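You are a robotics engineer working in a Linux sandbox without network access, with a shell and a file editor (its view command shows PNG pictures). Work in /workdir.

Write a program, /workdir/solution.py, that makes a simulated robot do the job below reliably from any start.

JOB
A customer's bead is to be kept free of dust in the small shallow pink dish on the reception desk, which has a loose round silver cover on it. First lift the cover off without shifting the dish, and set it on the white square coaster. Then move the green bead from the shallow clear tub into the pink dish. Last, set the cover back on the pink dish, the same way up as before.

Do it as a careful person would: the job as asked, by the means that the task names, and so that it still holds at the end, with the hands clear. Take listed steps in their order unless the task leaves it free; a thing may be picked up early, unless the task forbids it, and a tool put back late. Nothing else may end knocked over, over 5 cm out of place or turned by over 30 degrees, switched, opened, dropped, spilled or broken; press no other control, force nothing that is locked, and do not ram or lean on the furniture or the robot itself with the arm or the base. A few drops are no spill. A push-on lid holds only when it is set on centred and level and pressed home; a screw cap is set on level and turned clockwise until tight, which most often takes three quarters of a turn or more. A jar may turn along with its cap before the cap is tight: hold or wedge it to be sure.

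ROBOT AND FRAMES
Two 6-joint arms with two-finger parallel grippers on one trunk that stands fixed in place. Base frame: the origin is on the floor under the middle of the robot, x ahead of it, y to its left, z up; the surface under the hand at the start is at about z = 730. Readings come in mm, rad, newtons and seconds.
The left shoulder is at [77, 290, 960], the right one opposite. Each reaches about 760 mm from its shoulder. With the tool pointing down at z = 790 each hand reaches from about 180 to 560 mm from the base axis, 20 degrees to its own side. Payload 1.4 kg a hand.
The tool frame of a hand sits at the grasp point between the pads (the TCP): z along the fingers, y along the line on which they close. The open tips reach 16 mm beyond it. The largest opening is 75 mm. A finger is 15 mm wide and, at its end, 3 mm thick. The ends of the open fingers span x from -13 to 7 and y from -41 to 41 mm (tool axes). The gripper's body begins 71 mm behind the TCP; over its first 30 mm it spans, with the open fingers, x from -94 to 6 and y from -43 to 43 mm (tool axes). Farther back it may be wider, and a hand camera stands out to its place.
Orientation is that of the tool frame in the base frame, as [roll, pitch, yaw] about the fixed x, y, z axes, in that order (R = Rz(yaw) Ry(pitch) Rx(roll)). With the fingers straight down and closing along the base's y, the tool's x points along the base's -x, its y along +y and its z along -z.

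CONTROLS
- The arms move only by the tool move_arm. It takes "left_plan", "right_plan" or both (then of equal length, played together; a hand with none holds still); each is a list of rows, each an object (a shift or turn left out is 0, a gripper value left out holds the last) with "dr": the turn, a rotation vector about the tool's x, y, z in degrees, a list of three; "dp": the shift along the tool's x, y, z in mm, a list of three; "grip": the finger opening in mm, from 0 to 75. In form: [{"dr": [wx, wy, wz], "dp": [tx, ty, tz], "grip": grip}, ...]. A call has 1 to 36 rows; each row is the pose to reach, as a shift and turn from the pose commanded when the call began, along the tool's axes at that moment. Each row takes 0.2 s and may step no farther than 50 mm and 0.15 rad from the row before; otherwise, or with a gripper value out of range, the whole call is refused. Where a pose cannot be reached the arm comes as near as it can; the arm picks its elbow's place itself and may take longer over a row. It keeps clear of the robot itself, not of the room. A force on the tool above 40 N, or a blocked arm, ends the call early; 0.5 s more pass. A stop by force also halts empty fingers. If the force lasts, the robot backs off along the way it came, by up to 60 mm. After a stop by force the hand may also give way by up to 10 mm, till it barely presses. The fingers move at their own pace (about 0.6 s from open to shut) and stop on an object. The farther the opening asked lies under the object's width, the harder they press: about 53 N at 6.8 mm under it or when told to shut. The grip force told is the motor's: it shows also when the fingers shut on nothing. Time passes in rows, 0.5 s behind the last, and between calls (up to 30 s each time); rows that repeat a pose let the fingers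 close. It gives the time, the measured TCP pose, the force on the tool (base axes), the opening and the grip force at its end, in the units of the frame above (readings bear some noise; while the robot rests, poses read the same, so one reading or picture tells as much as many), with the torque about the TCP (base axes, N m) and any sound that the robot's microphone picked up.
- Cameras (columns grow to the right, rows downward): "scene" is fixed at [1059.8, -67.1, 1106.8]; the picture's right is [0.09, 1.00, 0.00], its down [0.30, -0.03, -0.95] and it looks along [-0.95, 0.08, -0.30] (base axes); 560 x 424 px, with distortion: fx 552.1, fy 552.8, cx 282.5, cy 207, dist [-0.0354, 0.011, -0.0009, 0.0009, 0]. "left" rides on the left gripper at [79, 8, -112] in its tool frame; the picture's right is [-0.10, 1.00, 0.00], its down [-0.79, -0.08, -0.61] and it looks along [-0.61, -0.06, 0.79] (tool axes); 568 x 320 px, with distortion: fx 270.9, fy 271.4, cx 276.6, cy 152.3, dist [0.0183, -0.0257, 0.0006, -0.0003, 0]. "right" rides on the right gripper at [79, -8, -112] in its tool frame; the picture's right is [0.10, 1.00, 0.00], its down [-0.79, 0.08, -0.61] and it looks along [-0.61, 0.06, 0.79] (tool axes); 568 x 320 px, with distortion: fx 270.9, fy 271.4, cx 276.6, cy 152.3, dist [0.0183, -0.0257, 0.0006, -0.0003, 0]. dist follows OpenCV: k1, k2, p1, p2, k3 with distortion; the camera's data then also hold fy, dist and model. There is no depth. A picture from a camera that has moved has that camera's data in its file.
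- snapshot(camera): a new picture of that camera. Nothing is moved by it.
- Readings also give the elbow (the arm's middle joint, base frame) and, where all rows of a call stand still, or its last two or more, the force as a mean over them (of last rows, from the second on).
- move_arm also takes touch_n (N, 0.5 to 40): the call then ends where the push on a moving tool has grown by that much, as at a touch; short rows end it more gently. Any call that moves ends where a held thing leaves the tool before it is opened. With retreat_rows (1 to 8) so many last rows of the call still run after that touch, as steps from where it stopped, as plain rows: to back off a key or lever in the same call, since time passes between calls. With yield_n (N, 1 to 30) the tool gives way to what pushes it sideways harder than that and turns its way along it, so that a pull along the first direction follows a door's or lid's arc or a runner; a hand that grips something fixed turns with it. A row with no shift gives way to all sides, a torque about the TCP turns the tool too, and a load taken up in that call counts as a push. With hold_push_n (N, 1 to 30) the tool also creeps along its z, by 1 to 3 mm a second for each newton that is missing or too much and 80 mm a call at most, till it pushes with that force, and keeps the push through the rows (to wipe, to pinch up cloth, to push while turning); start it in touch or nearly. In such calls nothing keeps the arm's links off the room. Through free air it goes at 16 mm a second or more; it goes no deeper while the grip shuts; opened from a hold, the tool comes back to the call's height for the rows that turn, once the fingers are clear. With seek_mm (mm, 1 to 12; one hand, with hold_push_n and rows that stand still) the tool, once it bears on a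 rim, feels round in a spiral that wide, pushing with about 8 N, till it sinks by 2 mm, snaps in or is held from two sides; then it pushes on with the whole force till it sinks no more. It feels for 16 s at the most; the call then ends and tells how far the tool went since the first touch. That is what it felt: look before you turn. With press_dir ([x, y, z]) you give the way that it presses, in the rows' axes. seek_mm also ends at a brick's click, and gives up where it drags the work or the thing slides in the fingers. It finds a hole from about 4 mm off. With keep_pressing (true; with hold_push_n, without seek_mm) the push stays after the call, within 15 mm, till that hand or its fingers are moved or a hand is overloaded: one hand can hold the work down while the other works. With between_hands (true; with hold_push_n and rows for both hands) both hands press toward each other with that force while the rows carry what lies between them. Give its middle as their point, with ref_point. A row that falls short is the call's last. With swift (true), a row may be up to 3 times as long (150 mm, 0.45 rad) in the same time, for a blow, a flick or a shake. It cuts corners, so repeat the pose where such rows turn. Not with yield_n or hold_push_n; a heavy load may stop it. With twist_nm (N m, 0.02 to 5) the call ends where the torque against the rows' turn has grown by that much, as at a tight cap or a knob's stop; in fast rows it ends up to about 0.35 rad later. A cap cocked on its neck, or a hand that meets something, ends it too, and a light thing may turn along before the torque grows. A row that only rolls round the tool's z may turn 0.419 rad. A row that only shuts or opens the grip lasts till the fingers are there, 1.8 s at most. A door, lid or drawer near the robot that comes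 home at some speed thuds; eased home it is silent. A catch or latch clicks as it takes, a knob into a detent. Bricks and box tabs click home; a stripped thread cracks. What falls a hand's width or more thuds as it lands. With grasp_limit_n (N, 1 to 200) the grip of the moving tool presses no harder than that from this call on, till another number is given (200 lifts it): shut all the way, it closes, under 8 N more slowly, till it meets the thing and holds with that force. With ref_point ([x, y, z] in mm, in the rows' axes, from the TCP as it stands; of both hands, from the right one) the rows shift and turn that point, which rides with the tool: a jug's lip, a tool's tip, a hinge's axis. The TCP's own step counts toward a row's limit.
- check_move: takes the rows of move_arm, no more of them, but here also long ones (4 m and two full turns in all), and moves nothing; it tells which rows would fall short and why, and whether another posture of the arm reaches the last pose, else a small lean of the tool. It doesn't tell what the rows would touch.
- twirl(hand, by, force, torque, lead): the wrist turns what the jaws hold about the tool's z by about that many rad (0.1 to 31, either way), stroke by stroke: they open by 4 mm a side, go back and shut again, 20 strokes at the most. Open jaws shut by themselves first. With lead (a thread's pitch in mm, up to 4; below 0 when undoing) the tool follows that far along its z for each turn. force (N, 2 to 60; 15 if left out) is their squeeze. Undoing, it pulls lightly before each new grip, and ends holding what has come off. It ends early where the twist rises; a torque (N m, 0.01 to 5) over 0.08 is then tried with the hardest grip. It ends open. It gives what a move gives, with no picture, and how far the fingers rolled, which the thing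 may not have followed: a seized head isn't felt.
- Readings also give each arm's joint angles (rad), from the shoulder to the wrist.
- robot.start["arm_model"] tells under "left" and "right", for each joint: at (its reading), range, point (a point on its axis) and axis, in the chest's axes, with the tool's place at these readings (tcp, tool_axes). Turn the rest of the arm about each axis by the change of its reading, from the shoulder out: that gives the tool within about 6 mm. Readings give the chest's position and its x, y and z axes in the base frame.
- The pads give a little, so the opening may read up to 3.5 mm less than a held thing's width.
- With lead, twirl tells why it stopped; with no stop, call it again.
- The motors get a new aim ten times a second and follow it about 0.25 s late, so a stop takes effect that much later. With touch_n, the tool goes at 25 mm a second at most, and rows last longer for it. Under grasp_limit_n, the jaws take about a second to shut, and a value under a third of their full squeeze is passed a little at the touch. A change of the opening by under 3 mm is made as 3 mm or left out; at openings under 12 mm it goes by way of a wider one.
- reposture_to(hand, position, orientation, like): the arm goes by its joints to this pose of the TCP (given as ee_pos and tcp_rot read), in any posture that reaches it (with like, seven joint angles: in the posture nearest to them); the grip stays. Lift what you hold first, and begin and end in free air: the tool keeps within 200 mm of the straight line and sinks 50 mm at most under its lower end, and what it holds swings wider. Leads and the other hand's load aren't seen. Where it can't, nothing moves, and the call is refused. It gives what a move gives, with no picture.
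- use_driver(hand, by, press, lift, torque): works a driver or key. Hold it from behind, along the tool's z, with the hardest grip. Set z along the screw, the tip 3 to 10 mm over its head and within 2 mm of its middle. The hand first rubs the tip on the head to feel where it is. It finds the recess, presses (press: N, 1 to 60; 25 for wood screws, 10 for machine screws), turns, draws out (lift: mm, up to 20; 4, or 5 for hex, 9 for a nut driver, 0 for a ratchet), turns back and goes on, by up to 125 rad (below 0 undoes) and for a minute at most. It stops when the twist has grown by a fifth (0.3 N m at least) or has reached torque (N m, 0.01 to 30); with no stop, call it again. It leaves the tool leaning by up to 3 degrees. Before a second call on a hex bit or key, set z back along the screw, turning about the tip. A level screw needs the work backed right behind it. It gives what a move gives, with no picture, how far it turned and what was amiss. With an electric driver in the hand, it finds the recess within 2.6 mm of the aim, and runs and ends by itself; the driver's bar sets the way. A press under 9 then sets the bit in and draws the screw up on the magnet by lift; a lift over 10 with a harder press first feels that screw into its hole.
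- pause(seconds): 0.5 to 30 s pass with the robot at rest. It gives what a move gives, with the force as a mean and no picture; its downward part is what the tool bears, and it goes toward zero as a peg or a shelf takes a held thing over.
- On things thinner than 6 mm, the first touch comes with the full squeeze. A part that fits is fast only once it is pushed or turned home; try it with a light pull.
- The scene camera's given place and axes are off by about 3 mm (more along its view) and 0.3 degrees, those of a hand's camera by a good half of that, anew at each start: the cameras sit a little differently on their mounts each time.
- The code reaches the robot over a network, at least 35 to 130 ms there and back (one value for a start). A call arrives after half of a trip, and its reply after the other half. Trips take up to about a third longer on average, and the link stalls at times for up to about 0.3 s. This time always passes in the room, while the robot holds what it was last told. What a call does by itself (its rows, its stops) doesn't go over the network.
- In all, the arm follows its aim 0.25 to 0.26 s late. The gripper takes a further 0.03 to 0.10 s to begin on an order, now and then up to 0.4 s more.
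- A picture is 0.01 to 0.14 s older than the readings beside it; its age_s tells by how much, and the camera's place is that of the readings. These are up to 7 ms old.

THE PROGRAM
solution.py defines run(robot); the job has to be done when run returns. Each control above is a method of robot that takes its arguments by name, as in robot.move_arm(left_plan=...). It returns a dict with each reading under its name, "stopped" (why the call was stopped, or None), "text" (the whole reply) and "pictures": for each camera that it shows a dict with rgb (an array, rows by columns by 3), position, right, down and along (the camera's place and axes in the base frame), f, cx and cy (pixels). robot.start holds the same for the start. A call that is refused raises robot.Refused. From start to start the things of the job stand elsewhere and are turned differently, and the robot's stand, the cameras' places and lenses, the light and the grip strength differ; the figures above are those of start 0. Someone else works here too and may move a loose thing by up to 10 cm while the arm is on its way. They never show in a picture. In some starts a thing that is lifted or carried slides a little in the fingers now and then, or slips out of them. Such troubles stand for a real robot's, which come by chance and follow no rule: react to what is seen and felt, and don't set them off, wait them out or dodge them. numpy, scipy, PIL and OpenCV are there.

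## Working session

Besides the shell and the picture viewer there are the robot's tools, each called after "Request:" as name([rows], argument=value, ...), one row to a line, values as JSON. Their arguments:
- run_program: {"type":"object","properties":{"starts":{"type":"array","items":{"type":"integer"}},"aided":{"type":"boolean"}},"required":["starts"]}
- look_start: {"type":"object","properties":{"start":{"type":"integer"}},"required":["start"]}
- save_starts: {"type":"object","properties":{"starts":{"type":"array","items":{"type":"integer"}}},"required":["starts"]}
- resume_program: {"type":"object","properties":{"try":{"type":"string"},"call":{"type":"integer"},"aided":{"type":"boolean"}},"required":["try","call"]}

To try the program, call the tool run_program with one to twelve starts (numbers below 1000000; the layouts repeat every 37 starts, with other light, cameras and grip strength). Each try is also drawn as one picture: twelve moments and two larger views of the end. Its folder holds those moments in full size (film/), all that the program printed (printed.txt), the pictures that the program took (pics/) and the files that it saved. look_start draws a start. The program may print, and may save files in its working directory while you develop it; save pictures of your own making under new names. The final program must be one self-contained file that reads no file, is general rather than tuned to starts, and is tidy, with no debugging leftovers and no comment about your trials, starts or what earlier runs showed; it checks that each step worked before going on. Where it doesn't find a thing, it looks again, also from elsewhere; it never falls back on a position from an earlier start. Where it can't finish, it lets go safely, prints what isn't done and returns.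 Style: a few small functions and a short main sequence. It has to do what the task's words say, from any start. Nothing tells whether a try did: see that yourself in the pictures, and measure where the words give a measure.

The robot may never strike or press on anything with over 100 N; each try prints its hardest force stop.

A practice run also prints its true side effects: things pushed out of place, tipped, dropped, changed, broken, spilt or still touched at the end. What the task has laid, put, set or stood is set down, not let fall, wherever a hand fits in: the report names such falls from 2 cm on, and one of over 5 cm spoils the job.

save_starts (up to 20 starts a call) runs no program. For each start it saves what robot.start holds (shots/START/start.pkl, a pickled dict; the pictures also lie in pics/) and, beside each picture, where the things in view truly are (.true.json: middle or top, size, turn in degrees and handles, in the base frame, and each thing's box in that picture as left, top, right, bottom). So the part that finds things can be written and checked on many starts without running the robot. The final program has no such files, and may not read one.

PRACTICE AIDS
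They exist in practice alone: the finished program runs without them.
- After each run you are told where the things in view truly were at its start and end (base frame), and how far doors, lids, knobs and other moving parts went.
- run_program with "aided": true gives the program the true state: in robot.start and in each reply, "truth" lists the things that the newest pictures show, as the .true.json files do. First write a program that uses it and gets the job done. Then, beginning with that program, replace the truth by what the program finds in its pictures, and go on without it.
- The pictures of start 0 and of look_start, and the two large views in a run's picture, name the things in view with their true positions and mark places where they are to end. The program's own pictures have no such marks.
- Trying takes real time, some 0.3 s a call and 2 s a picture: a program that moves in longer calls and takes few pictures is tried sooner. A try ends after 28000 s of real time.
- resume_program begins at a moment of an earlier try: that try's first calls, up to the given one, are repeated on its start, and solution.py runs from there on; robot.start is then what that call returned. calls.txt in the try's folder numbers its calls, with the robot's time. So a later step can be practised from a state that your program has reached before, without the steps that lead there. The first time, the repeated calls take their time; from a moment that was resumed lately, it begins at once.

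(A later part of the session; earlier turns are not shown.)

```bash
cd /workdir/dev; ls -la; cat build.sh; cat p1_vision.py
```

```text
total 11344
drwxr-xr-x 2 agent agent    4096 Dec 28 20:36 .
drwxr-xr-x 8 agent agent    4096 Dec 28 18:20 ..
-rwxr-xr-x 1 agent agent     174 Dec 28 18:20 build.sh
-rw-r--r-- 1 agent agent    2314 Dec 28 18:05 calf.py
-rw-r--r-- 1 agent agent    3352 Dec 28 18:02 calib.py
-rw-r--r-- 1 agent agent    2112 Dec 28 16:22 camerr.py
-rw-r--r-- 1 agent agent   34744 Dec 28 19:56 core.py
-rw-r--r-- 1 agent agent    1402 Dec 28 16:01 kin.py
-rw-r--r-- 1 agent agent     205 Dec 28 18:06 m1.py
-rw-r--r-- 1 agent agent     349 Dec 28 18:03 mk.py
-rw-r--r-- 1 agent agent     575 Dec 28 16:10 mont.py
-rw-r--r-- 1 agent agent   13234 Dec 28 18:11 old_p1.py
-rw-r--r-- 1 agent agent    4334 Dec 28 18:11 old_p2.py
-rw-r--r-- 1 agent agent   15492 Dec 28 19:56 p1_vision.py
-rw-r--r-- 1 agent agent    6313 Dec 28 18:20 p2_arm.py
-rw-r--r-- 1 agent agent    8976 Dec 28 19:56 p3_hand.py
-rw-r--r-- 1 agent agent    3963 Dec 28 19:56 p4_job.py
-rw-r--r-- 1 agent agent    3904 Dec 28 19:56 p9_debug.py
-rw-r--r-- 1 agent agent 4363164 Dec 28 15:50 scenes0.png
-rw-r--r-- 1 agent agent 4401046 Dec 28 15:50 scenes1.png
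-rw-r--r-- 1 agent agent    1628 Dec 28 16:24 t1.py
-rw-r--r-- 1 agent agent    1925 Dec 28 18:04 t2.py
-rw-r--r-- 1 agent agent     566 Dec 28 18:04 t3.py
-rw-r--r-- 1 agent agent     841 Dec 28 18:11 t4.py
-rw-r--r-- 1 agent agent     641 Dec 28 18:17 t5.py
-rw-r--r-- 1 agent agent     580 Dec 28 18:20 t6.py
-rw-r--r-- 1 agent agent    1231 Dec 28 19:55 t7.py
-rw-r--r-- 1 agent agent     589 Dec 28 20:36 t8.py
-rw-r--r-- 1 agent agent     886 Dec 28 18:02 vt.py
-rw-r--r-- 1 agent agent    3583 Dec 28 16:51 x_data.py
-rw-r--r-- 1 agent agent    1670 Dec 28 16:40 x_motion.py
-rw-r--r-- 1 agent agent 2651431 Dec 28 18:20 z.png
#!/bin/bash
cd /workdir/dev
cat p1_vision.py p2_arm.py p3_hand.py p4_job.py > core.py
cat core.py "$@" > ../solution.py
python3 -m py_compile ../solution.py && wc -l core.py
"""Lift the cover onto the coaster, move the bead into the dish, and cover the dish again.

Things are found by fitting their outlines to pictures. The hands' readings are some millimetres
and degrees off, so every grasp and every setting down is steered by that hand's own camera.
Lengths are in mm, angles in rad.
"""
from dataclasses import dataclass, field, replace
from itertools import dropwhile, product

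import cv2
import numpy as np
from scipy import ndimage
from scipy.spatial.transform import Rotation

DEG = np.pi / 180
UP = np.array([0.0, 0.0, 1.0])
DESK_Z = 730.0
DESK_AREA = np.array([[220.0, -370.0], [720.0, 370.0]])  # corners of the part that is searched
DISH_HEIGHT, DISH_FLOOR, COASTER_HEIGHT, TUB_HEIGHT, TUB_FLOOR = 22.0, 4.0, 4.0, 37.0, 4.0


# ---------------------------------------------------------------- shapes

def turn(vector):
    return cv2.Rodrigues(np.asarray(vector, float))[0]


def spin_of(axes):
    return Rotation.from_matrix(axes).as_rotvec()


def flat(vector):
    return float(np.hypot(vector[0], vector[1]))


def rings(*profile, count=64):
    angle = np.arange(count) * 2 * np.pi / count
    return np.vstack([np.c_[r * np.cos(angle), r * np.sin(angle), np.full(count, z)] for r, z in profile])


def corners(half, heights):
    return np.array(list(product((-half, half), (-half, half), heights)), float)


def rounded_cube(side, radius):
    ball = rings(*[(radius * np.cos(a), radius * np.sin(a)) for a in np.linspace(-90, 90, 7) * DEG], count=12)
    return (corners(side / 2 - radius, (radius, side - radius))[:, None] + ball).reshape(-1, 3)


@dataclass(eq=False)
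class Shape:
    """A thing's model, with its origin in the middle of its foot."""
    name: str
    tint: str  # the picture channel that is higher inside its outline than outside
    contrast: float  # the least step in that channel that counts as an edge
    match: float  # the least share of its outline that has to lie on edges
    parts: list  # convex point sets; earlier ones hide later ones
    bleed: float = 0.0  # by how many pixels its edges show outside its true outline
    crease: int = -1  # the part, if any, whose outline may be a step either way
    yaws: tuple = (0,)  # turns, in degrees, at which it is sought
    rests: tuple = (0,)  # heights over the desk at which it is sought
    sway: float = 1e-4  # how far it may well be tilted
    grasp: tuple = (0, 0)  # height and width at which it is gripped


COVER = Shape("cover", "dark", 0.07, 0.58, crease=1, rests=(COASTER_HEIGHT, DISH_HEIGHT), sway=2 * DEG, grasp=(22, 20),
              parts=[rings((8.3, 18), (10, 20.4), (10, 23), (8.1, 26.7), (5, 27)), rings((27.1, 8)), rings((34, 5))])
BEAD = Shape("bead", "green", 0.06, 0.7, [rounded_cube(15.6, 2.5)], bleed=-0.55, yaws=(-30, 0, 30),
             rests=(TUB_FLOOR,), grasp=(11, 15.3))
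DISH = Shape("dish", "pink", 0.06, 0.8, [rings((29.8, 0), (31.9, 21), (31.9, DISH_HEIGHT))], bleed=0.45)
COASTER = Shape("coaster", "light", 0.035, 0.7, [corners(50, (COASTER_HEIGHT,))], yaws=tuple(range(0, 90, 10)))


@dataclass(eq=False)
class Sighting:
    """Where a thing is, as one camera has it."""
    shape: Shape
    foot: np.ndarray
    spin: np.ndarray = field(default_factory=lambda: np.zeros(3))  # its rotation vector
    lean: np.ndarray = field(default_factory=lambda: np.zeros(2))  # of the camera about x and y, against its reading
    match: float = 0.0  # share of the outline in view that lies on an edge
    shown: float = 0.0  # share of the outline that is in view
    score: float = 0.0

    @property
    def axes(self):
        return turn(self.spin)

    @property
    def tilt(self):
        return np.arccos(min(self.axes[2, 2], 1))

    @property
    def handle(self):
        return self.place(self.shape.grasp[0] * UP)

    def place(self, points):
        return self.foot + points @ self.axes.T

    def vector(self):
        return np.r_[self.foot, self.spin, self.lean]

    def at(self, vector):
        return replace(self, foot=vector[:3], spin=vector[3:6], lean=vector[6:])


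# ---------------------------------------------------------------- seeing

def camera_axes(picture):
    return np.array([picture["right"], picture["down"], picture["along"]], float)


class View:
    """One picture, with its colours taken relative to the desk's."""

    def __init__(self, picture, pivot=None, lean=(0, 0), desk_z=DESK_Z, doubt=(0.3 * DEG, 3.0)):
        self.eye = np.array(picture["position"], float)
        self.axes = camera_axes(picture)
        self.focal = np.array([picture["f"], picture.get("fy", picture["f"])])
        self.centre = np.array([picture["cx"], picture["cy"]])
        self.dist = np.array(picture.get("dist", np.zeros(5)), float)
        self.pivot = self.eye if pivot is None else pivot
        self.lean, self.desk_z = np.array(lean, float), desk_z
        self.lean_doubt, self.z_doubt = doubt
        rgb = np.asarray(picture["rgb"], np.float32)
        self.clear = np.ones(rgb.shape[:2], np.uint8)
        red, green, blue = np.moveaxis(rgb / self.desk_colour(rgb), 2, 0)
        light = (red + green + blue) / 3
        self.tints = {"light": light, "dark": -light, "green": np.maximum(green - np.maximum(red, blue), 0),
                      "pink": np.maximum(red - green - np.maximum(green - blue, 0), 0)}

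    def desk_colour(self, rgb):
        pixels = self.project(desk_grid(10, self.desk_z).reshape(-1, 3))
        column, row = np.round(pixels[self.sees(pixels)]).astype(int).T
        colours = rgb[row, column] if len(row) > 50 else rgb.reshape(-1, 3)
        order = np.argsort(colours.sum(1))
        return np.maximum(np.median(colours[order[len(order) // 2:]], axis=0), 1)

    def project(self, points, lean=None):
        lean = turn([*(self.lean if lean is None else lean), 0])
        local = ((points - self.pivot) @ lean.T + self.pivot - self.eye) @ self.axes.T
        xy = local[..., :2] / np.maximum(local[..., 2:], 1)
        r2 = np.minimum((xy ** 2).sum(-1, keepdims=True), 2)
        k1, k2, p1, p2, k3 = self.dist
        tangential = np.array([p2, p1])
        xy = xy * (1 + r2 * (k1 + r2 * (k2 + r2 * k3)) + 2 * (xy @ tangential)[..., None]) + r2 * tangential
        return np.clip(xy * self.focal + self.centre, -5000, 5000)

    def sees(self, pixels):
        return ndimage.map_coordinates(self.clear, [pixels[..., 1], pixels[..., 0]], order=0) > 0

    def sample(self, tint, pixels):
        return ndimage.map_coordinates(self.tints[tint], [pixels[..., 1], pixels[..., 0]], order=1, mode="nearest")

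    def hide(self, points, lean=None):
        """Leave what lies behind the hull of these points out of all later fits."""
        hull = cv2.convexHull(np.round(self.project(points, lean)).astype(np.int32))
        cv2.fillConvexPoly(self.clear, hull, 0)
        cv2.polylines(self.clear, [hull], True, 0, 3)


def desk_grid(step, z):
    x, y = np.meshgrid(*[np.arange(low, high, step) for low, high in DESK_AREA.T], indexing="ij")
    return np.stack([x, y, np.full_like(x, z)], -1)


def outline(view, thing):
    """Model points along the thing's outline, their normals in the picture, which are in view, and their parts."""
    points, normals, shown, owners, nearer = [], [], [], [], []
    for index, part in enumerate(thing.shape.parts):
        pixels = view.project(thing.place(part), thing.lean)
        loop = cv2.convexHull(pixels.astype(np.float32), returnPoints=False).ravel()
        loop = np.r_[loop, loop[0]]
        sides = np.diff(pixels[loop], axis=0)
        lengths = np.linalg.norm(sides, axis=1) + 1e-9
        run = np.r_[0, np.cumsum(lengths)]
        count = int(np.clip(run[-1] / 3, 24, 140))
        stops = (np.arange(count) + 0.5) * run[-1] / count
        side = np.searchsorted(run, stops) - 1
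        points.append(np.stack([np.interp(stops, run, axis) for axis in part[loop].T], 1))
        normals.append(sides[side, ::-1] * [1, -1] / lengths[side, None])
        spots = view.project(thing.place(points[-1]), thing.lean)
        free = [all(cv2.pointPolygonTest(hull, tuple(spot), True) < -2 for hull in nearer) for spot in spots]
        shown.append(view.sees(spots + 2 * normals[-1]) & view.sees(spots - 2 * normals[-1]) & free)
        owners.append(np.full(count, index))
        nearer.append(pixels[loop].astype(np.float32))
    return np.vstack(points), np.vstack(normals), np.concatenate(shown), np.concatenate(owners)


def edges(view, shape, pixels, normals, owners, reach):
    """How far along each normal the shape's tint falls off most, and by how many times its least contrast."""
    steps = np.arange(-reach - 2, reach + 2.1, 0.5)
    lines = pixels[:, None] + steps[:, None] * normals[:, None]
    along = normals[:, None, ::-1] * [1, -1]
    values = np.mean([view.sample(shape.tint, lines + k * along) for k in (-1, 0, 1)], axis=0)
    fall = -6 * ndimage.gaussian_filter1d(values, 1.5, axis=1, order=1, mode="nearest") * view.sees(lines)
    fall[owners == shape.crease] = np.abs(fall[owners == shape.crease])
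    peaks = (fall == ndimage.maximum_filter1d(fall, 3, axis=1)) & (np.abs(steps) <= reach)
    worth = peaks * np.clip(fall, 0, 4 * shape.contrast) * np.exp(-0.5 * (steps / reach) ** 2)
    best = np.clip(worth.argmax(1), 1, len(steps) - 2)
    before, top, after = (fall[np.arange(len(best)), best + k] for k in (-1, 0, 1))
    shift = steps[best] + np.clip(0.25 * (after - before) / np.maximum(2 * top - before - after, 1e-6), -0.3, 0.3)
    return shift - shape.bleed, (worth.max(1) > 0) * np.maximum(top, 0) / shape.contrast


def fit(view, guess, prior, spread, slack):
    """Move a guess that is off by about `slack` until its outline lies on the picture's edges."""
    nudges = np.diag([0.05] * 3 + [5e-4] * 5)
    widest = slack * view.focal[0] / np.linalg.norm(guess.foot - view.eye)
    thing = guess
    for share in (1, 0.7, 0.5, 0, 0, 0):
        reach = round(max(share * widest, 2))
        points, normals, shown, owners = outline(view, thing)
        if shown.sum() < 8:
            return replace(thing, match=0.0, shown=0.0, score=0.0)
        points, normals = points[shown], normals[shown]
        pixels = view.project(thing.place(points), thing.lean)
        shift, strength = edges(view, thing.shape, pixels, normals, owners[shown], reach)
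        vector = thing.vector()
        moved = [thing.at(vector + nudge) for nudge in nudges]
        slopes = np.stack([((view.project(m.place(points), m.lean) - pixels) * normals).sum(1) for m in moved], 1)
        slopes /= nudges.diagonal()
        miss, noise = shift, 0.35 * reach
        for scale in (1.0, 0.5, 0.3, 0.3):
            weighted = slopes.T * (strength > 1) / (1 + (miss / (scale * reach)) ** 2) ** 2 / noise ** 2
            step = np.linalg.solve(weighted @ slopes + np.diag(spread ** -2.0),
                                   weighted @ shift + (prior - vector) / spread ** 2)
            miss = shift - slopes @ step
        thing = thing.at(vector + step)
    on_edge = (strength > 1) & (np.abs(miss) < 1)
    strain = (((thing.vector() - prior) / spread) ** 2).sum()
    score = np.mean(on_edge * np.minimum(strength, 4) ** 0.25) * shown.mean() ** 0.3 - 0.008 * strain
    return replace(thing, match=on_edge.mean() * (strain < 25), shown=shown.mean(), score=score)


def scan(view, guess, radius, step):
    """Slide a guess's outline over its level; gives the places where it meets the most edges, with their worth."""
    shape = guess.shape
    points, normals, _, owners = outline(view, guess)
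    chosen = np.linspace(0, len(points) - 1, min(len(points), 60)).astype(int)
    span = np.arange(-radius, radius + 0.1, step)
    shifts = np.stack(np.meshgrid(span, span, [0.0], indexing="ij"), -1)[:, :, 0]
    inside = np.all((guess.foot + shifts)[..., :2] >= DESK_AREA[0], -1) & np.all(
        (guess.foot + shifts)[..., :2] <= DESK_AREA[1], -1)
    pixels = view.project(guess.place(points[chosen]) + shifts[inside][:, None], guess.lean)
    blur = max(0.45 * step * view.focal[0] / np.linalg.norm(guess.foot - view.eye), 1.0)
    column, row = np.moveaxis(np.clip(np.round(pixels), 0, np.array(view.clear.shape[::-1]) - 1).astype(int), -1, 0)
    down, right = np.gradient(cv2.GaussianBlur(view.tints[shape.tint], (0, 0), blur))
    fall = -2.5 * blur * (right[row, column] * normals[chosen, 0] + down[row, column] * normals[chosen, 1])
    fall = np.where(owners[chosen] == shape.crease, np.abs(fall), fall)
    free = cv2.erode(view.clear, np.ones((5, 5)), borderValue=0)[row, column]
    worth = np.zeros(inside.shape)
    worth[inside] = (np.clip(fall / shape.contrast, -1, 3) * free).sum(1) / np.sqrt(free.sum(1) + 10)
    peaks = (worth == ndimage.maximum_filter(worth, 3)) & (worth > 0)
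    return [(worth[i, j], replace(guess, foot=guess.foot + shifts[i, j])) for i, j in np.argwhere(peaks)]


def locate(view, guesses, radius, least=0.25, strictness=1.0):
    """The best sighting within `radius` of any of the guesses that shows at least `least` of its outline."""
    if not guesses:
        return None
    step = float(np.clip(radius / 12, 1.5, 5))
    spread = np.r_[50, 50, view.z_doubt, [guesses[0].shape.sway] * 2, 1, [view.lean_doubt] * 2]
    rises = np.linspace(-2, 2, 2 * round(view.z_doubt / step) + 3)[1:-1] * view.z_doubt
    guesses = [replace(guess, lean=view.lean) for guess in guesses]
    seeds = [(worth, seed, guess) for guess in guesses for rise in rises
             for worth, seed in scan(view, replace(guess, foot=guess.foot + rise * UP), radius, step)]
    seeds = sorted(seeds, key=lambda seed: -seed[0])[:8 + min(len(guesses), 15)]
    fits = [fit(view, seed, np.r_[seed.foot[:2], guess.vector()[2:]], spread, step + 1.5) for _, seed, guess in seeds]
    fits = [one for one in fits if one.match >= strictness * one.shape.match and one.shown >= least]
    return max(fits, key=lambda one: one.score, default=None)


def lying(shape, foot):
    """The ways in which a thing may lie at a place on the desk."""
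    return [Sighting(shape, foot + rest * UP, yaw * DEG * UP) for rest in shape.rests for yaw in shape.yaws]


def locate_anywhere(view, shape):
    spots = desk_grid(120, view.desk_z).reshape(-1, 3) + [60, 60, 0]
    spots = [spot for spot in spots if view.sees(view.project(spot + corners(40, (0,)))).any()]
    return locate(view, [guess for spot in spots for guess in lying(shape, spot)], 60, least=0.4)


def track(view, thing, radius=18):
    """A thing that is expected close to its last sighting, where it may be largely hidden."""
    return locate(view, [thing], radius, least=0.15, strictness=0.75)


def hide_behind(view, thing):
    skirt = [rings((34, 0))] if thing.shape is COVER else []
    view.hide(thing.place(np.vstack(thing.shape.parts + skirt)), thing.lean)


def holds_bead(view, dish):
    mouth = rings(*[(radius, DISH_HEIGHT - 2) for radius in range(4, 26, 3)], count=40)
    return np.mean(view.sample("green", view.project(dish.place(mouth), dish.lean)) > BEAD.contrast) > 0.04


def covers(view, base, height, tolerance):
    """Whether the cover lies level on the middle of this thing."""
    cover = track(view, Sighting(COVER, base.foot + height * UP), 24)
    if cover is None:
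        return False
    hide_behind(view, cover)
    base = track(view, base)
    if base is None:
        return False
    offset, ray = cover.foot - base.foot - height * UP, cover.foot - view.eye
    return flat(offset - ray * offset[2] / ray[2]) < tolerance and abs(offset[2]) < 5 and cover.tilt < 7 * DEG
```

```bash
cd /workdir/dev; cat p2_arm.py p3_hand.py
```

```text
# ---------------------------------------------------------------- moving

PINCH = np.array([-2.0, 0.0, 10.0])  # where things are held, in tool axes
JOINTS = [0, 1, 3, 4, 5, 6]
FRICTION = np.array([5, 13, 7, 7, 5, 7]) * 1e-3  # first guess of how far each joint trails its command
LEAST_BEND = 0.75  # of the elbow; a straighter arm can't be steered finely
POSE_UNITS = np.array([1, 1, 1, 200, 200, 200])  # weighs a turn against a shift


class Trouble(Exception):
    """A step did not go as planned."""


def between(start, end):
    """The shift and turn from one pose (point, axes) to another."""
    return np.r_[end[0] - start[0], spin_of(end[1] @ start[1].T)]


def shifted(pose, change):
    return pose[0] + change[:3], turn(change[3:]) @ pose[1]


def joint_change(jacobian, change):
    slopes = jacobian * POSE_UNITS[:, None]
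    return np.linalg.solve(slopes.T @ slopes + 25 * np.eye(6), slopes.T @ (change * POSE_UNITS))


def tool_axes(heading, pitch):
    """Fingers down, closing across the heading, and pitched forward along it."""
    return turn(heading * UP) @ turn([0, -pitch, 0]) @ np.diag([-1.0, 1.0, -1.0])


class Arm:
    """One arm, moved by the pose of its pinch point."""

    def __init__(self, robot, side):
        self.robot, self.side = robot, side
        self.model = {key: np.array(value) for key, value in robot.start["arm_model"][side].items()}
        self.chest = np.array(robot.start["chest position"])
        self.lag = np.array([-FRICTION, FRICTION])  # of each joint, turning backward and forward
        self.read(robot.start)
        self.aim = self.pose

    @property
    def pose(self):
        return self.pinch, self.axes

    def read(self, reply):
        self.axes = Rotation.from_euler("xyz", reply[self.side + "_tcp_rot"]).as_matrix()
        self.pinch = reply[self.side + "_ee_pos"] + self.axes @ PINCH
        self.angles = np.array(reply[self.side + "_joint angles"])[JOINTS]
        self.opening = reply[self.side + "_opening"]

    def heading(self, point):
        x, y, _ = point - self.chest - self.model["point"][0]
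        return np.arctan2(y, x)

    def chain(self, angles):
        """The pose at these joint angles, and how it changes with each of them."""
        axes, origin, hinges = np.eye(3), self.chest, []
        for joint, angle in zip(JOINTS, angles):
            axis, point = self.model["axis"][joint], self.model["point"][joint]
            hinges.append((axes @ axis, axes @ point + origin))
            swing = turn(axis * (angle - self.model["at"][joint]))
            axes, origin = axes @ swing, origin + axes @ (point - swing @ point)
        pinch = origin + axes @ (self.model["tcp"] + PINCH @ self.model["tool_axes"])
        jacobian = np.array([np.r_[np.cross(axis, pinch - point), axis] for axis, point in hinges]).T
        return (pinch, axes @ self.model["tool_axes"].T), jacobian

    def reaches(self, point, axes):
        low, high = self.model["range"][JOINTS].T + [[0.1], [-0.1]]
        low[2] = LEAST_BEND
        angles = self.model["at"][JOINTS]
        for _ in range(12):
            pose, jacobian = self.chain(angles)
            change = between(pose, (point, axes))
            if np.linalg.norm(change * POSE_UNITS) < 2:
                return True
            swing = joint_change(jacobian, change)
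            angles = np.clip(angles + swing / max(1, 2 * abs(swing).max()), low, high)
        return False

    def trailing(self):
        return np.clip(joint_change(self.chain(self.angles)[1], between(self.pose, self.aim)), -0.05, 0.05)

    def send(self, poses, grip=None, **options):
        """Play commanded poses as the rows of one call."""
        point, axes = last = self.aim
        rows = []
        for pose in poses:
            step = between(last, pose)
            last = shifted(last, step / max(1, np.linalg.norm(step[:3]) / 45, np.linalg.norm(step[3:]) / 0.14))
            rows.append({"dp": (axes.T @ (last[0] - last[1] @ PINCH - point) + PINCH).tolist(),
                         "dr": (spin_of(axes.T @ last[1]) / DEG).tolist(),
                         **({} if grip is None else {"grip": float(grip)})})
        reply = self.robot.move_arm(**{self.side + "_plan": rows}, **options)
        self.read(reply)
        self.aim = self.pose if reply["stopped"] else last
        if reply["stopped"]:
            raise Trouble(f"the {self.side} arm was stopped ({reply['stopped']})")

    def grip(self, opening, **options):
        self.send([self.aim] * 5, opening, **options)

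    def glide(self, point, axes, pace=25.0):
        """Go straight to a pose, with each joint's command leading by as much as its friction takes."""
        change = between(self.pose, (point, axes))
        count = int(np.clip(np.ceil(max(np.linalg.norm(change[:3]) / pace, np.linalg.norm(change[3:]) / 0.07)), 1, 34))
        before = angles = self.angles
        lead, poses = self.trailing(), []
        for row in range(count):
            jacobian = self.chain(angles)[1]
            swing = joint_change(jacobian, change)
            lead = np.where(swing > 1.5e-3, np.maximum(lead, self.lag[1]),
                            np.where(swing < -1.5e-3, np.minimum(lead, self.lag[0]), lead))
            poses.append(shifted(self.pose, change * (row + 1) / count + jacobian @ lead))
            angles = angles + np.clip(swing / count, -0.3, 0.3)
        self.send(poses + poses[-1:] * 2)
        for joint in np.flatnonzero((self.angles - before) * np.sign(swing) > 5e-3):
            way = int(swing[joint] > 0)
            self.lag[way, joint] += 0.4 * (self.trailing()[joint] - self.lag[way, joint])

    def settle(self, point, axes, tolerance):
        """Come to rest at a pose; the last millimetres are left to the wrist, which sticks least."""
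        for _ in range(5):
            miss = between(self.pose, (point, axes))
            if flat(miss) > max(3, tolerance) or abs(miss[2]) > 1.5 * tolerance or np.linalg.norm(miss[3:]) > 2.5 * DEG:
                self.glide(point, axes, np.clip(np.linalg.norm(miss[:3]) / 8, 1, 12))
            elif flat(miss) > 0.7 * tolerance:
                wrist = self.chain(self.angles)[1][:, 3:5]
                self.glide(*shifted(self.pose, wrist @ np.linalg.solve(wrist[:2], miss[:2])))
            else:
                return


# ---------------------------------------------------------------- handling

# One finger in tool axes, with y counted from its pad: its tip, and a hull around all of it.
FINGERTIP = np.array([[5.5, 0.15, 14.75], [5.5, 2.95, 14.75], [-5.6, 0.15, 14.75], [-5.6, 2.95, 14.75],
                      [6.5, 0.15, -5.25], [6.5, 5.7, -5.25], [-22.5, 0.15, -5.25], [-22.5, 8, -5.25]])
FINGER = np.vstack([FINGERTIP, [[6, 17, -25], [-45, 36, -45], [6, 32, -71], [6, -1, -71], [-90, -1, -71]]])
PALM = np.array(list(product((6, -94), (-70, 70), (-68, -90))), float)
VIEWPOINT = np.array([23.0, 0.0, -87.0])  # from a thing to where the pinch is for a good view of it, in tool axes
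CARRY_HEIGHT = TUB_HEIGHT + 9  # of a carried thing's foot over the desk
PITCHES = np.arange(18, 50, 3) * DEG  # the farther a place, the more the hand has to pitch to reach it


class Hand(Arm):
    """An arm that grasps and sets down by what its camera shows."""

    def __init__(self, robot, side):
        super().__init__(robot, side)
        self.outward = 1 if side == "left" else -1
        view = View(robot.start["pictures"][side])
        self.camera = (view.eye - self.pinch) @ self.axes, view.axes @ self.axes
        self.mount = self.mount_error(view)
        self.slant = np.zeros(3)  # how the hand leans against its reading, relative to the arm's heading
        self.desk_z = DESK_Z  # the desk's height by this arm's readings
        self.doubt = 3 * DEG, 6.0  # of these two
        self.load = None  # the held thing's shape, foot and axes in tool axes
        self.source = None  # the pose in which it was taken

    def fingers(self, points):
        return [(points + [0, self.opening / 2, 0]) * [1, side, 1] - PINCH for side in (-1, 1)]

    def mount_error(self, view):
        """How far the camera sits from its given place, by where it sees the fingertips."""
        tips = Sighting(Shape("fingertips", "dark", 0.1, 0.35, self.fingers(FINGERTIP)), self.pinch, spin_of(self.axes))
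        seen = fit(view, tips, tips.vector(), np.r_[3, 3, 3, [1e-4] * 5], 5)
        return (self.pinch - seen.foot) @ self.axes * (seen.match > tips.shape.match)

    @property
    def lean(self):
        return (turn(self.heading(self.pinch) * UP) @ self.slant)[:2]

    @property
    def true_axes(self):
        return turn([*-self.lean, 0]) @ self.axes

    def look(self):
        picture = self.robot.snapshot(camera=self.side)["pictures"][self.side]
        self.axes = turn(spin_of(camera_axes(picture).T @ self.camera[1]))
        self.pinch = picture["position"] - self.axes @ self.camera[0]
        picture = dict(picture, position=picture["position"] + self.axes @ self.mount)
        view = View(picture, self.pinch, self.lean, self.desk_z, self.doubt)
        for part in self.fingers(FINGER) + [PALM - PINCH]:
            view.hide(self.pinch + part @ self.axes.T, (0, 0))
        return view

    def learn(self, base):
        """Take the hand's lean and the desk's height from a thing that stands level on the desk."""
        self.slant = turn(-self.heading(self.pinch) * UP) @ np.r_[base.lean, 0]
        self.desk_z, self.doubt = base.foot[2], (1 * DEG, 3.0)

    def park(self):
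        point = np.array([290.0, 250.0 * self.outward, DESK_Z + 200])
        self.glide(point, tool_axes(self.heading(point), 15 * DEG))

    def look_out(self, pitch):
        self.glide(np.array([300.0, 150.0 * self.outward, DESK_Z + 230]), tool_axes(0, pitch))
        view = self.look()
        self.park()
        return view

    def look_at(self, thing):
        point = np.r_[thing.foot[:2], self.desk_z + DISH_HEIGHT]
        for pitch in PITCHES:
            axes = tool_axes(self.heading(point), pitch)
            if self.reaches(point + axes @ VIEWPOINT, axes):
                self.glide(point + axes @ VIEWPOINT, axes)
                if self.opening < 70:
                    self.grip(75)
                return self.look()
        raise Trouble(f"the {thing.shape.name} is out of reach")

    def inspect(self, thing):
        """Go and see a thing from close by; gives the sighting and the view."""
        for _ in range(4):
            view = self.look_at(thing)
            seen = (locate(view, lying(thing.shape, np.r_[thing.foot[:2], self.desk_z]), 42, least=0.6)
                    or locate_anywhere(view, thing.shape))
            if seen is None:
                break
            if flat(seen.foot - thing.foot) < 25:
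                return seen, view
            thing = seen
        raise Trouble(f"the {thing.shape.name} is not where it was")

    def rise(self, least=0):
        """Go straight up until the fingertips, or what they hold, clear all that lies around."""
        lowest = self.carried().foot[2] if self.load else self.pinch[2] - 10
        self.glide(self.pinch + max(self.desk_z + CARRY_HEIGHT - lowest, least) * UP, self.axes, 2.5)

    def hold(self, thing):
        self.load = thing.shape, (thing.foot - self.pinch) @ self.true_axes, self.true_axes.T @ thing.axes

    def carried(self):
        shape, foot, axes = self.load
        return Sighting(shape, self.pinch + self.true_axes @ foot, spin_of(self.true_axes @ axes), self.lean)

    def grips(self, shape):
        return abs(self.opening - shape.grasp[1]) < 3

    def pick(self, thing, axes):
        shape, axes = thing.shape, turn([*self.lean, 0]) @ axes
        self.grip(shape.grasp[1] + 20)
        above = max(22, self.desk_z + CARRY_HEIGHT + 10 - thing.handle[2]) * thing.axes[:, 2]
        for offset, tolerance in ((above, 2.0), (np.zeros(3), 1.0)):
            for slack in (1, 1.3, 1.6, 2, 2.5):
                self.settle(thing.handle + offset, axes, tolerance)
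                before, thing = thing, track(self.look(), thing)
                if thing is None or flat(thing.foot - before.foot) > 15:
                    raise Trouble(f"the {shape.name} is not where it was")
                if np.linalg.norm((thing.handle + offset - self.pinch) @ self.axes / [2, 1, 2]) < tolerance * slack:
                    break
            else:
                raise Trouble(f"the fingers could not be centred on the {shape.name}")
        self.grip(0, grasp_limit_n=30)
        if not self.grips(shape):
            raise Trouble(f"the fingers missed the {shape.name}")
        self.hold(thing)
        self.source = self.pose
        self.rise(10)

    def upright(self, point):
        """Tool axes that hold the load level and head toward a point."""
        load = self.carried()
        axes = turn(np.cross(load.axes[:, 2], UP) / np.sinc(load.tilt / np.pi)) @ self.axes
        return turn((self.heading(point) - np.arctan2(-axes[0, 1], axes[1, 1])) * UP) @ axes

    def carry(self, foot, axes, tolerance):
        point = foot - turn([*-self.lean, 0]) @ axes @ self.load[1]
        if not self.reaches(point, axes):
            raise Trouble(f"the place for the {self.load[0].name} is out of reach")
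        self.settle(point, axes, tolerance)
        if not self.grips(self.load[0]):
            raise Trouble(f"the {self.load[0].name} slipped")

    def set_on(self, base, seat, rim):
        """Set the load on a base, `seat` above its foot; gives the base's sighting, or None if it has gone."""
        axes = self.upright(base.foot)
        self.carry(np.r_[base.foot[:2], self.desk_z + CARRY_HEIGHT], axes, 4)
        for height, tolerance, radius in ((rim + 22, 2.5, 36), (seat + 3, 1.0, 12)):
            for slack in (1, 1.3, 1.6, 2, 2.5):
                self.carry(base.foot + height * UP, axes, tolerance)
                view = self.look()
                load = track(view, self.carried(), 8) or self.carried()
                hide_behind(view, load)
                base = track(view, base, radius)
                self.hold(load)
                if base is None:
                    return None
                miss = base.foot + height * UP - load.foot
                if load.tilt > 4 * DEG * slack:
                    axes = self.upright(base.foot)
                elif np.linalg.norm(miss / [1.3, 1.3, 2.5]) < tolerance * slack:
                    break
            else:
                raise Trouble(f"the {load.shape.name} could not be centred on the {base.shape.name}")
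        self.touch_down(self.pinch + miss - 3 * UP)
        return base

    def touch_down(self, point):
        self.glide(point, self.axes, 0.5)
        self.let_go()

    def let_go(self):
        self.load = None
        if self.opening < 30:
            self.grip(self.opening + 12)
        self.rise(22)

    def recover(self):
        """Put back what is still held, and get clear."""
        if self.load:
            self.grip(0)
        if self.load and self.grips(self.load[0]):
            self.rise()
            point, axes = self.source
            self.settle(np.r_[point[:2], max(self.pinch[2], point[2] + 10)], axes, 2)
            self.settle(point + 4 * UP, axes, 1)
            self.touch_down(point)
        else:
            self.let_go()
```

```bash
cd /workdir/dev; cat p4_job.py p9_debug.py; ls ../runs
```

```text
# ---------------------------------------------------------------- the job

@dataclass
class Step:
    words: str
    shape: Shape
    base: Shape
    seat: float  # height over the base's foot at which the thing comes to lie
    rim: float  # height of the base

    def done(self, view, base):
        if self.shape is BEAD:
            base = track(view, base)
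            return base is not None and holds_bead(view, base)
        return covers(view, base, self.seat, 3.5 if self.base is DISH else 12)


UNCOVER = Step("setting the cover on the coaster", COVER, COASTER, COASTER_HEIGHT, COASTER_HEIGHT)
FILL = Step("moving the bead into the dish", BEAD, DISH, DISH_FLOOR, DISH_HEIGHT)
CLOSE = Step("setting the cover back on the dish", COVER, DISH, DISH_HEIGHT, DISH_HEIGHT)
STEPS = [UNCOVER, FILL, CLOSE]
ROUNDS = 8


def views(robot, hands):
    yield View(robot.snapshot(camera="scene")["pictures"]["scene"])
    for pitch, hand in product((30 * DEG, 10 * DEG), hands):
        yield hand.look_out(pitch)


def search(robot, hands, shape, otherwise=None):
    for view in views(robot, hands):
        thing = locate_anywhere(view, shape)
        if thing:
            return thing
    if otherwise:
        return otherwise
    raise Trouble(f"the {shape.name} was not found")


def plan_grasp(hands, thing, base):
    """The hand and tool axes, as steep as can be, with which both the thing and its base are within reach."""
    for pitch in PITCHES:
        for hand in sorted(hands, key=lambda hand: -hand.outward * (thing.foot + base.foot)[1]):
            heading = hand.heading(thing.foot)
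            if thing.shape is BEAD:
                heading += (thing.spin[2] - heading + 45 * DEG) % (90 * DEG) - 45 * DEG
            take, give = tool_axes(heading, pitch), tool_axes(hand.heading(base.foot), pitch)
            ends = (thing.foot, take), (base.foot, give)
            if all(hand.reaches(foot + 60 * UP + 12 * turn(hand.heading(foot) * UP)[0] * [1, -1, 0], axes) for foot, axes in ends):
                return hand, take
    raise Trouble(f"no hand reaches both the {thing.shape.name} and the {base.shape.name}")


def transfer(robot, hands, hand, thing, base, step):
    base, view = hand.inspect(base)
    hand.learn(base)
    if step is CLOSE and not holds_bead(view, base):
        raise Trouble("the bead is not in the dish")
    if step.done(view, base):
        return
    thing, _ = hand.inspect(thing)
    hand.pick(thing, plan_grasp([hand], thing, base)[1])
    for _ in range(3):
        base = hand.set_on(base, step.seat, step.rim)
        if base:
            break
        hand.rise()
        base = search(robot, [other for other in hands if other is not hand], step.base)
    else:
        raise Trouble(f"the {step.base.name} is not where it was")
    if not step.done(hand.look_at(base), base):
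        raise Trouble(f"the {step.shape.name} does not lie as it should")


def attempt(robot, hands, step):
    """Do a step unless it is done already, and get the hands clear; tells whether it is done."""
    hand = None
    try:
        base = search(robot, hands, step.base)
        thing = search(robot, hands, step.shape, otherwise=Sighting(step.shape, base.foot))
        hand = plan_grasp(hands, thing, base)[0]
        transfer(robot, hands, hand, thing, base, step)
        return True
    except (Trouble, robot.Refused) as trouble:
        print(f"While {step.words}: {trouble}.")
        if hand:
            hand.recover()
        return False
    finally:
        if hand:
            hand.park()


def run(robot):
    hands = [Hand(robot, side) for side in ("left", "right")]
    for hand in hands:
        hand.park()
    for _ in range(ROUNDS):
        left = list(dropwhile(lambda step: attempt(robot, hands, step), STEPS))
        if not left:
            return print("Done: the bead lies in the dish and the cover is back on it.")
    print("Not done: " + ", ".join(step.words for step in left) + ".")


# ---------------------------------------------------------------- development log
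import pickle, time, traceback
np.set_printoptions(precision=1, suppress=True, linewidth=220)
NAMES={'plug':'cover','resin mould':'dish','letter bead':'bead','blank coaster':'coaster','lidded tub':'tub'}
DBG=open('debug.txt','w')
def dprint(*a): print(*a,file=DBG,flush=True)
LOG=[]; TRUTH={}; STATE={'n':0,'held':None}
def note(r):
    for t in r.get('truth') or []:
        if t['name'] in NAMES:
            n=NAMES[t['name']]; p=np.r_[t['centre'][:2],t['foot_top_z'][0],t['yaw'],t['tilt']]
            if n in TRUTH and np.linalg.norm((p-TRUTH[n])[:3])>1.5: dprint('      truth',n,TRUTH[n],'->',p)
            TRUTH[n]=p
class Spy:
    def __init__(s,r): s.r=r; s.start=r.start; s.Refused=r.Refused; note(r.start)
    def snapshot(s,**k):
        r=s.r.snapshot(**k); STATE['n']+=1; note(r); dprint(f"  #{STATE['n']} snapshot",k['camera']); return r
    def move_arm(s,**k):
        r=s.r.move_arm(**k); STATE['n']+=1
        if r['stopped'] or 'sound' in r['text'] or 'thud' in r['text']: dprint('   REPLY',r['text'][:600].replace('\n',' ; '))
        return r
def wrap(owner,name,show):
    f=getattr(owner,name) if owner else globals()[name]
    def g(*a,**k):
        out=f(*a,**k); show(out,*a,**k); return out
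    if owner: setattr(owner,name,g)
    else: globals()[name]=g
_init=View.__init__
def init(s,picture,*a,**k):
    _init(s,picture,*a,**k); s.entry=dict(n=STATE['n'],pic=picture,args=a,truth=dict(TRUTH),fits=[],clear=s.clear); LOG.append(s.entry)
View.__init__=init
def show_locate(f,view,guesses,radius,**k):
    if not guesses: return
    n=guesses[0].shape.name; g=guesses[0]
    view.entry['fits'].append(dict(name=n,guess=g.vector(),count=len(guesses),radius=radius,fit=None if f is None else f.vector(),match=f and f.match,clear=np.packbits(view.clear)))
    if f is None: dprint(f'    {n}: none (r{radius})'); return
    dprint(f'    {n}: {f.foot} spin {f.spin/DEG} lean {f.lean/DEG} m{f.match:.2f} s{f.shown:.2f}', 'handle-pinch %s'%(f.handle-view.pivot) if f.shape.grasp[0] and np.linalg.norm(f.handle-view.pivot)<70 else '', 'err %s'%(f.foot-TRUTH[n][:3]) if n in TRUTH else '')
wrap(None,'locate',show_locate)
wrap(None,'holds_bead',lambda o,*a: dprint('    holds_bead',o))
wrap(None,'covers',lambda o,*a: dprint('    covers',o))
wrap(None,'plan_grasp',lambda o,*a: dprint('  plan',o[0].side,'pitch %.0f'%(np.arccos(-o[1][2,2])/DEG)))
wrap(Arm,'settle',lambda o,a,p,A,t: dprint(f"  #{STATE['n']} settle miss",p-a.pinch))
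wrap(Arm,'grip',lambda o,a,w,**k: dprint(f"  #{STATE['n']} grip {w:.0f} ->",a.opening,a.pinch) if w<40 else None)
wrap(Hand,'rise',lambda o,a,*k: dprint(f"  #{STATE['n']} rise",a.pinch,a.opening))
wrap(Hand,'mount_error',lambda o,a,v: dprint('mount',a.side,o))
wrap(None,'attempt',lambda o,r,h,s: dprint('STEP',s.words,o))
MOVES=[]
_glide=Arm.glide
def glide(a,p,A,pace=25.0):
    m=dict(side=a.side,n=STATE['n']+1,target=(p,A),pace=pace,before=a.pose,q0=a.angles,aim0=a.aim,lead0=a.trailing(),lag=a.lag.copy(),caller=traceback.extract_stack()[-2].name,held=bool(a.load))
    try: _glide(a,p,A,pace)
    finally:
        m.update(after=a.pose,q1=a.angles,aim1=a.aim,lead1=a.trailing(),J=a.chain(a.angles)[1]); MOVES.append(m)
        if m['caller']=='touch_down': dprint(f"  #{STATE['n']} down",p-m['before'][0],'miss',p-a.pinch)
Arm.glide=glide
_grip=Arm.grip
def grip(a,w,**k):
    p=a.pinch; _grip(a,w,**k)
    if w<34: dprint('     creep',a.pinch-p)
Arm.grip=grip
_print=print
def print(*a,**k):
    _print(*a,**k)
    if 'file' not in k: _print('>>>',*a,file=DBG,flush=True)
_run=run
def run(robot):
    try: _run(Spy(robot))
    except Exception: traceback.print_exc(); dprint(traceback.format_exc())
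    finally:
        for e in LOG: e['clear']=np.packbits(e['clear'])
        pickle.dump(LOG,open('log.pkl','wb')); pickle.dump(MOVES,open('moves.pkl','wb'))
003_start0
004_start100
004_start101
004_start102
005_start100
006_start103
006_start12
006_start13
006_start18
006_start2
006_start27
006_start33
006_start38
006_start4
006_start9
007_start0
007_start27
008_start100
008_start101
008_start102
008_start103
008_start12
008_start13
008_start18
008_start2
008_start33
008_start38
008_start4
008_start9
009_start102
009_start12
009_start13
009_start18
009_start27
009_start9
```

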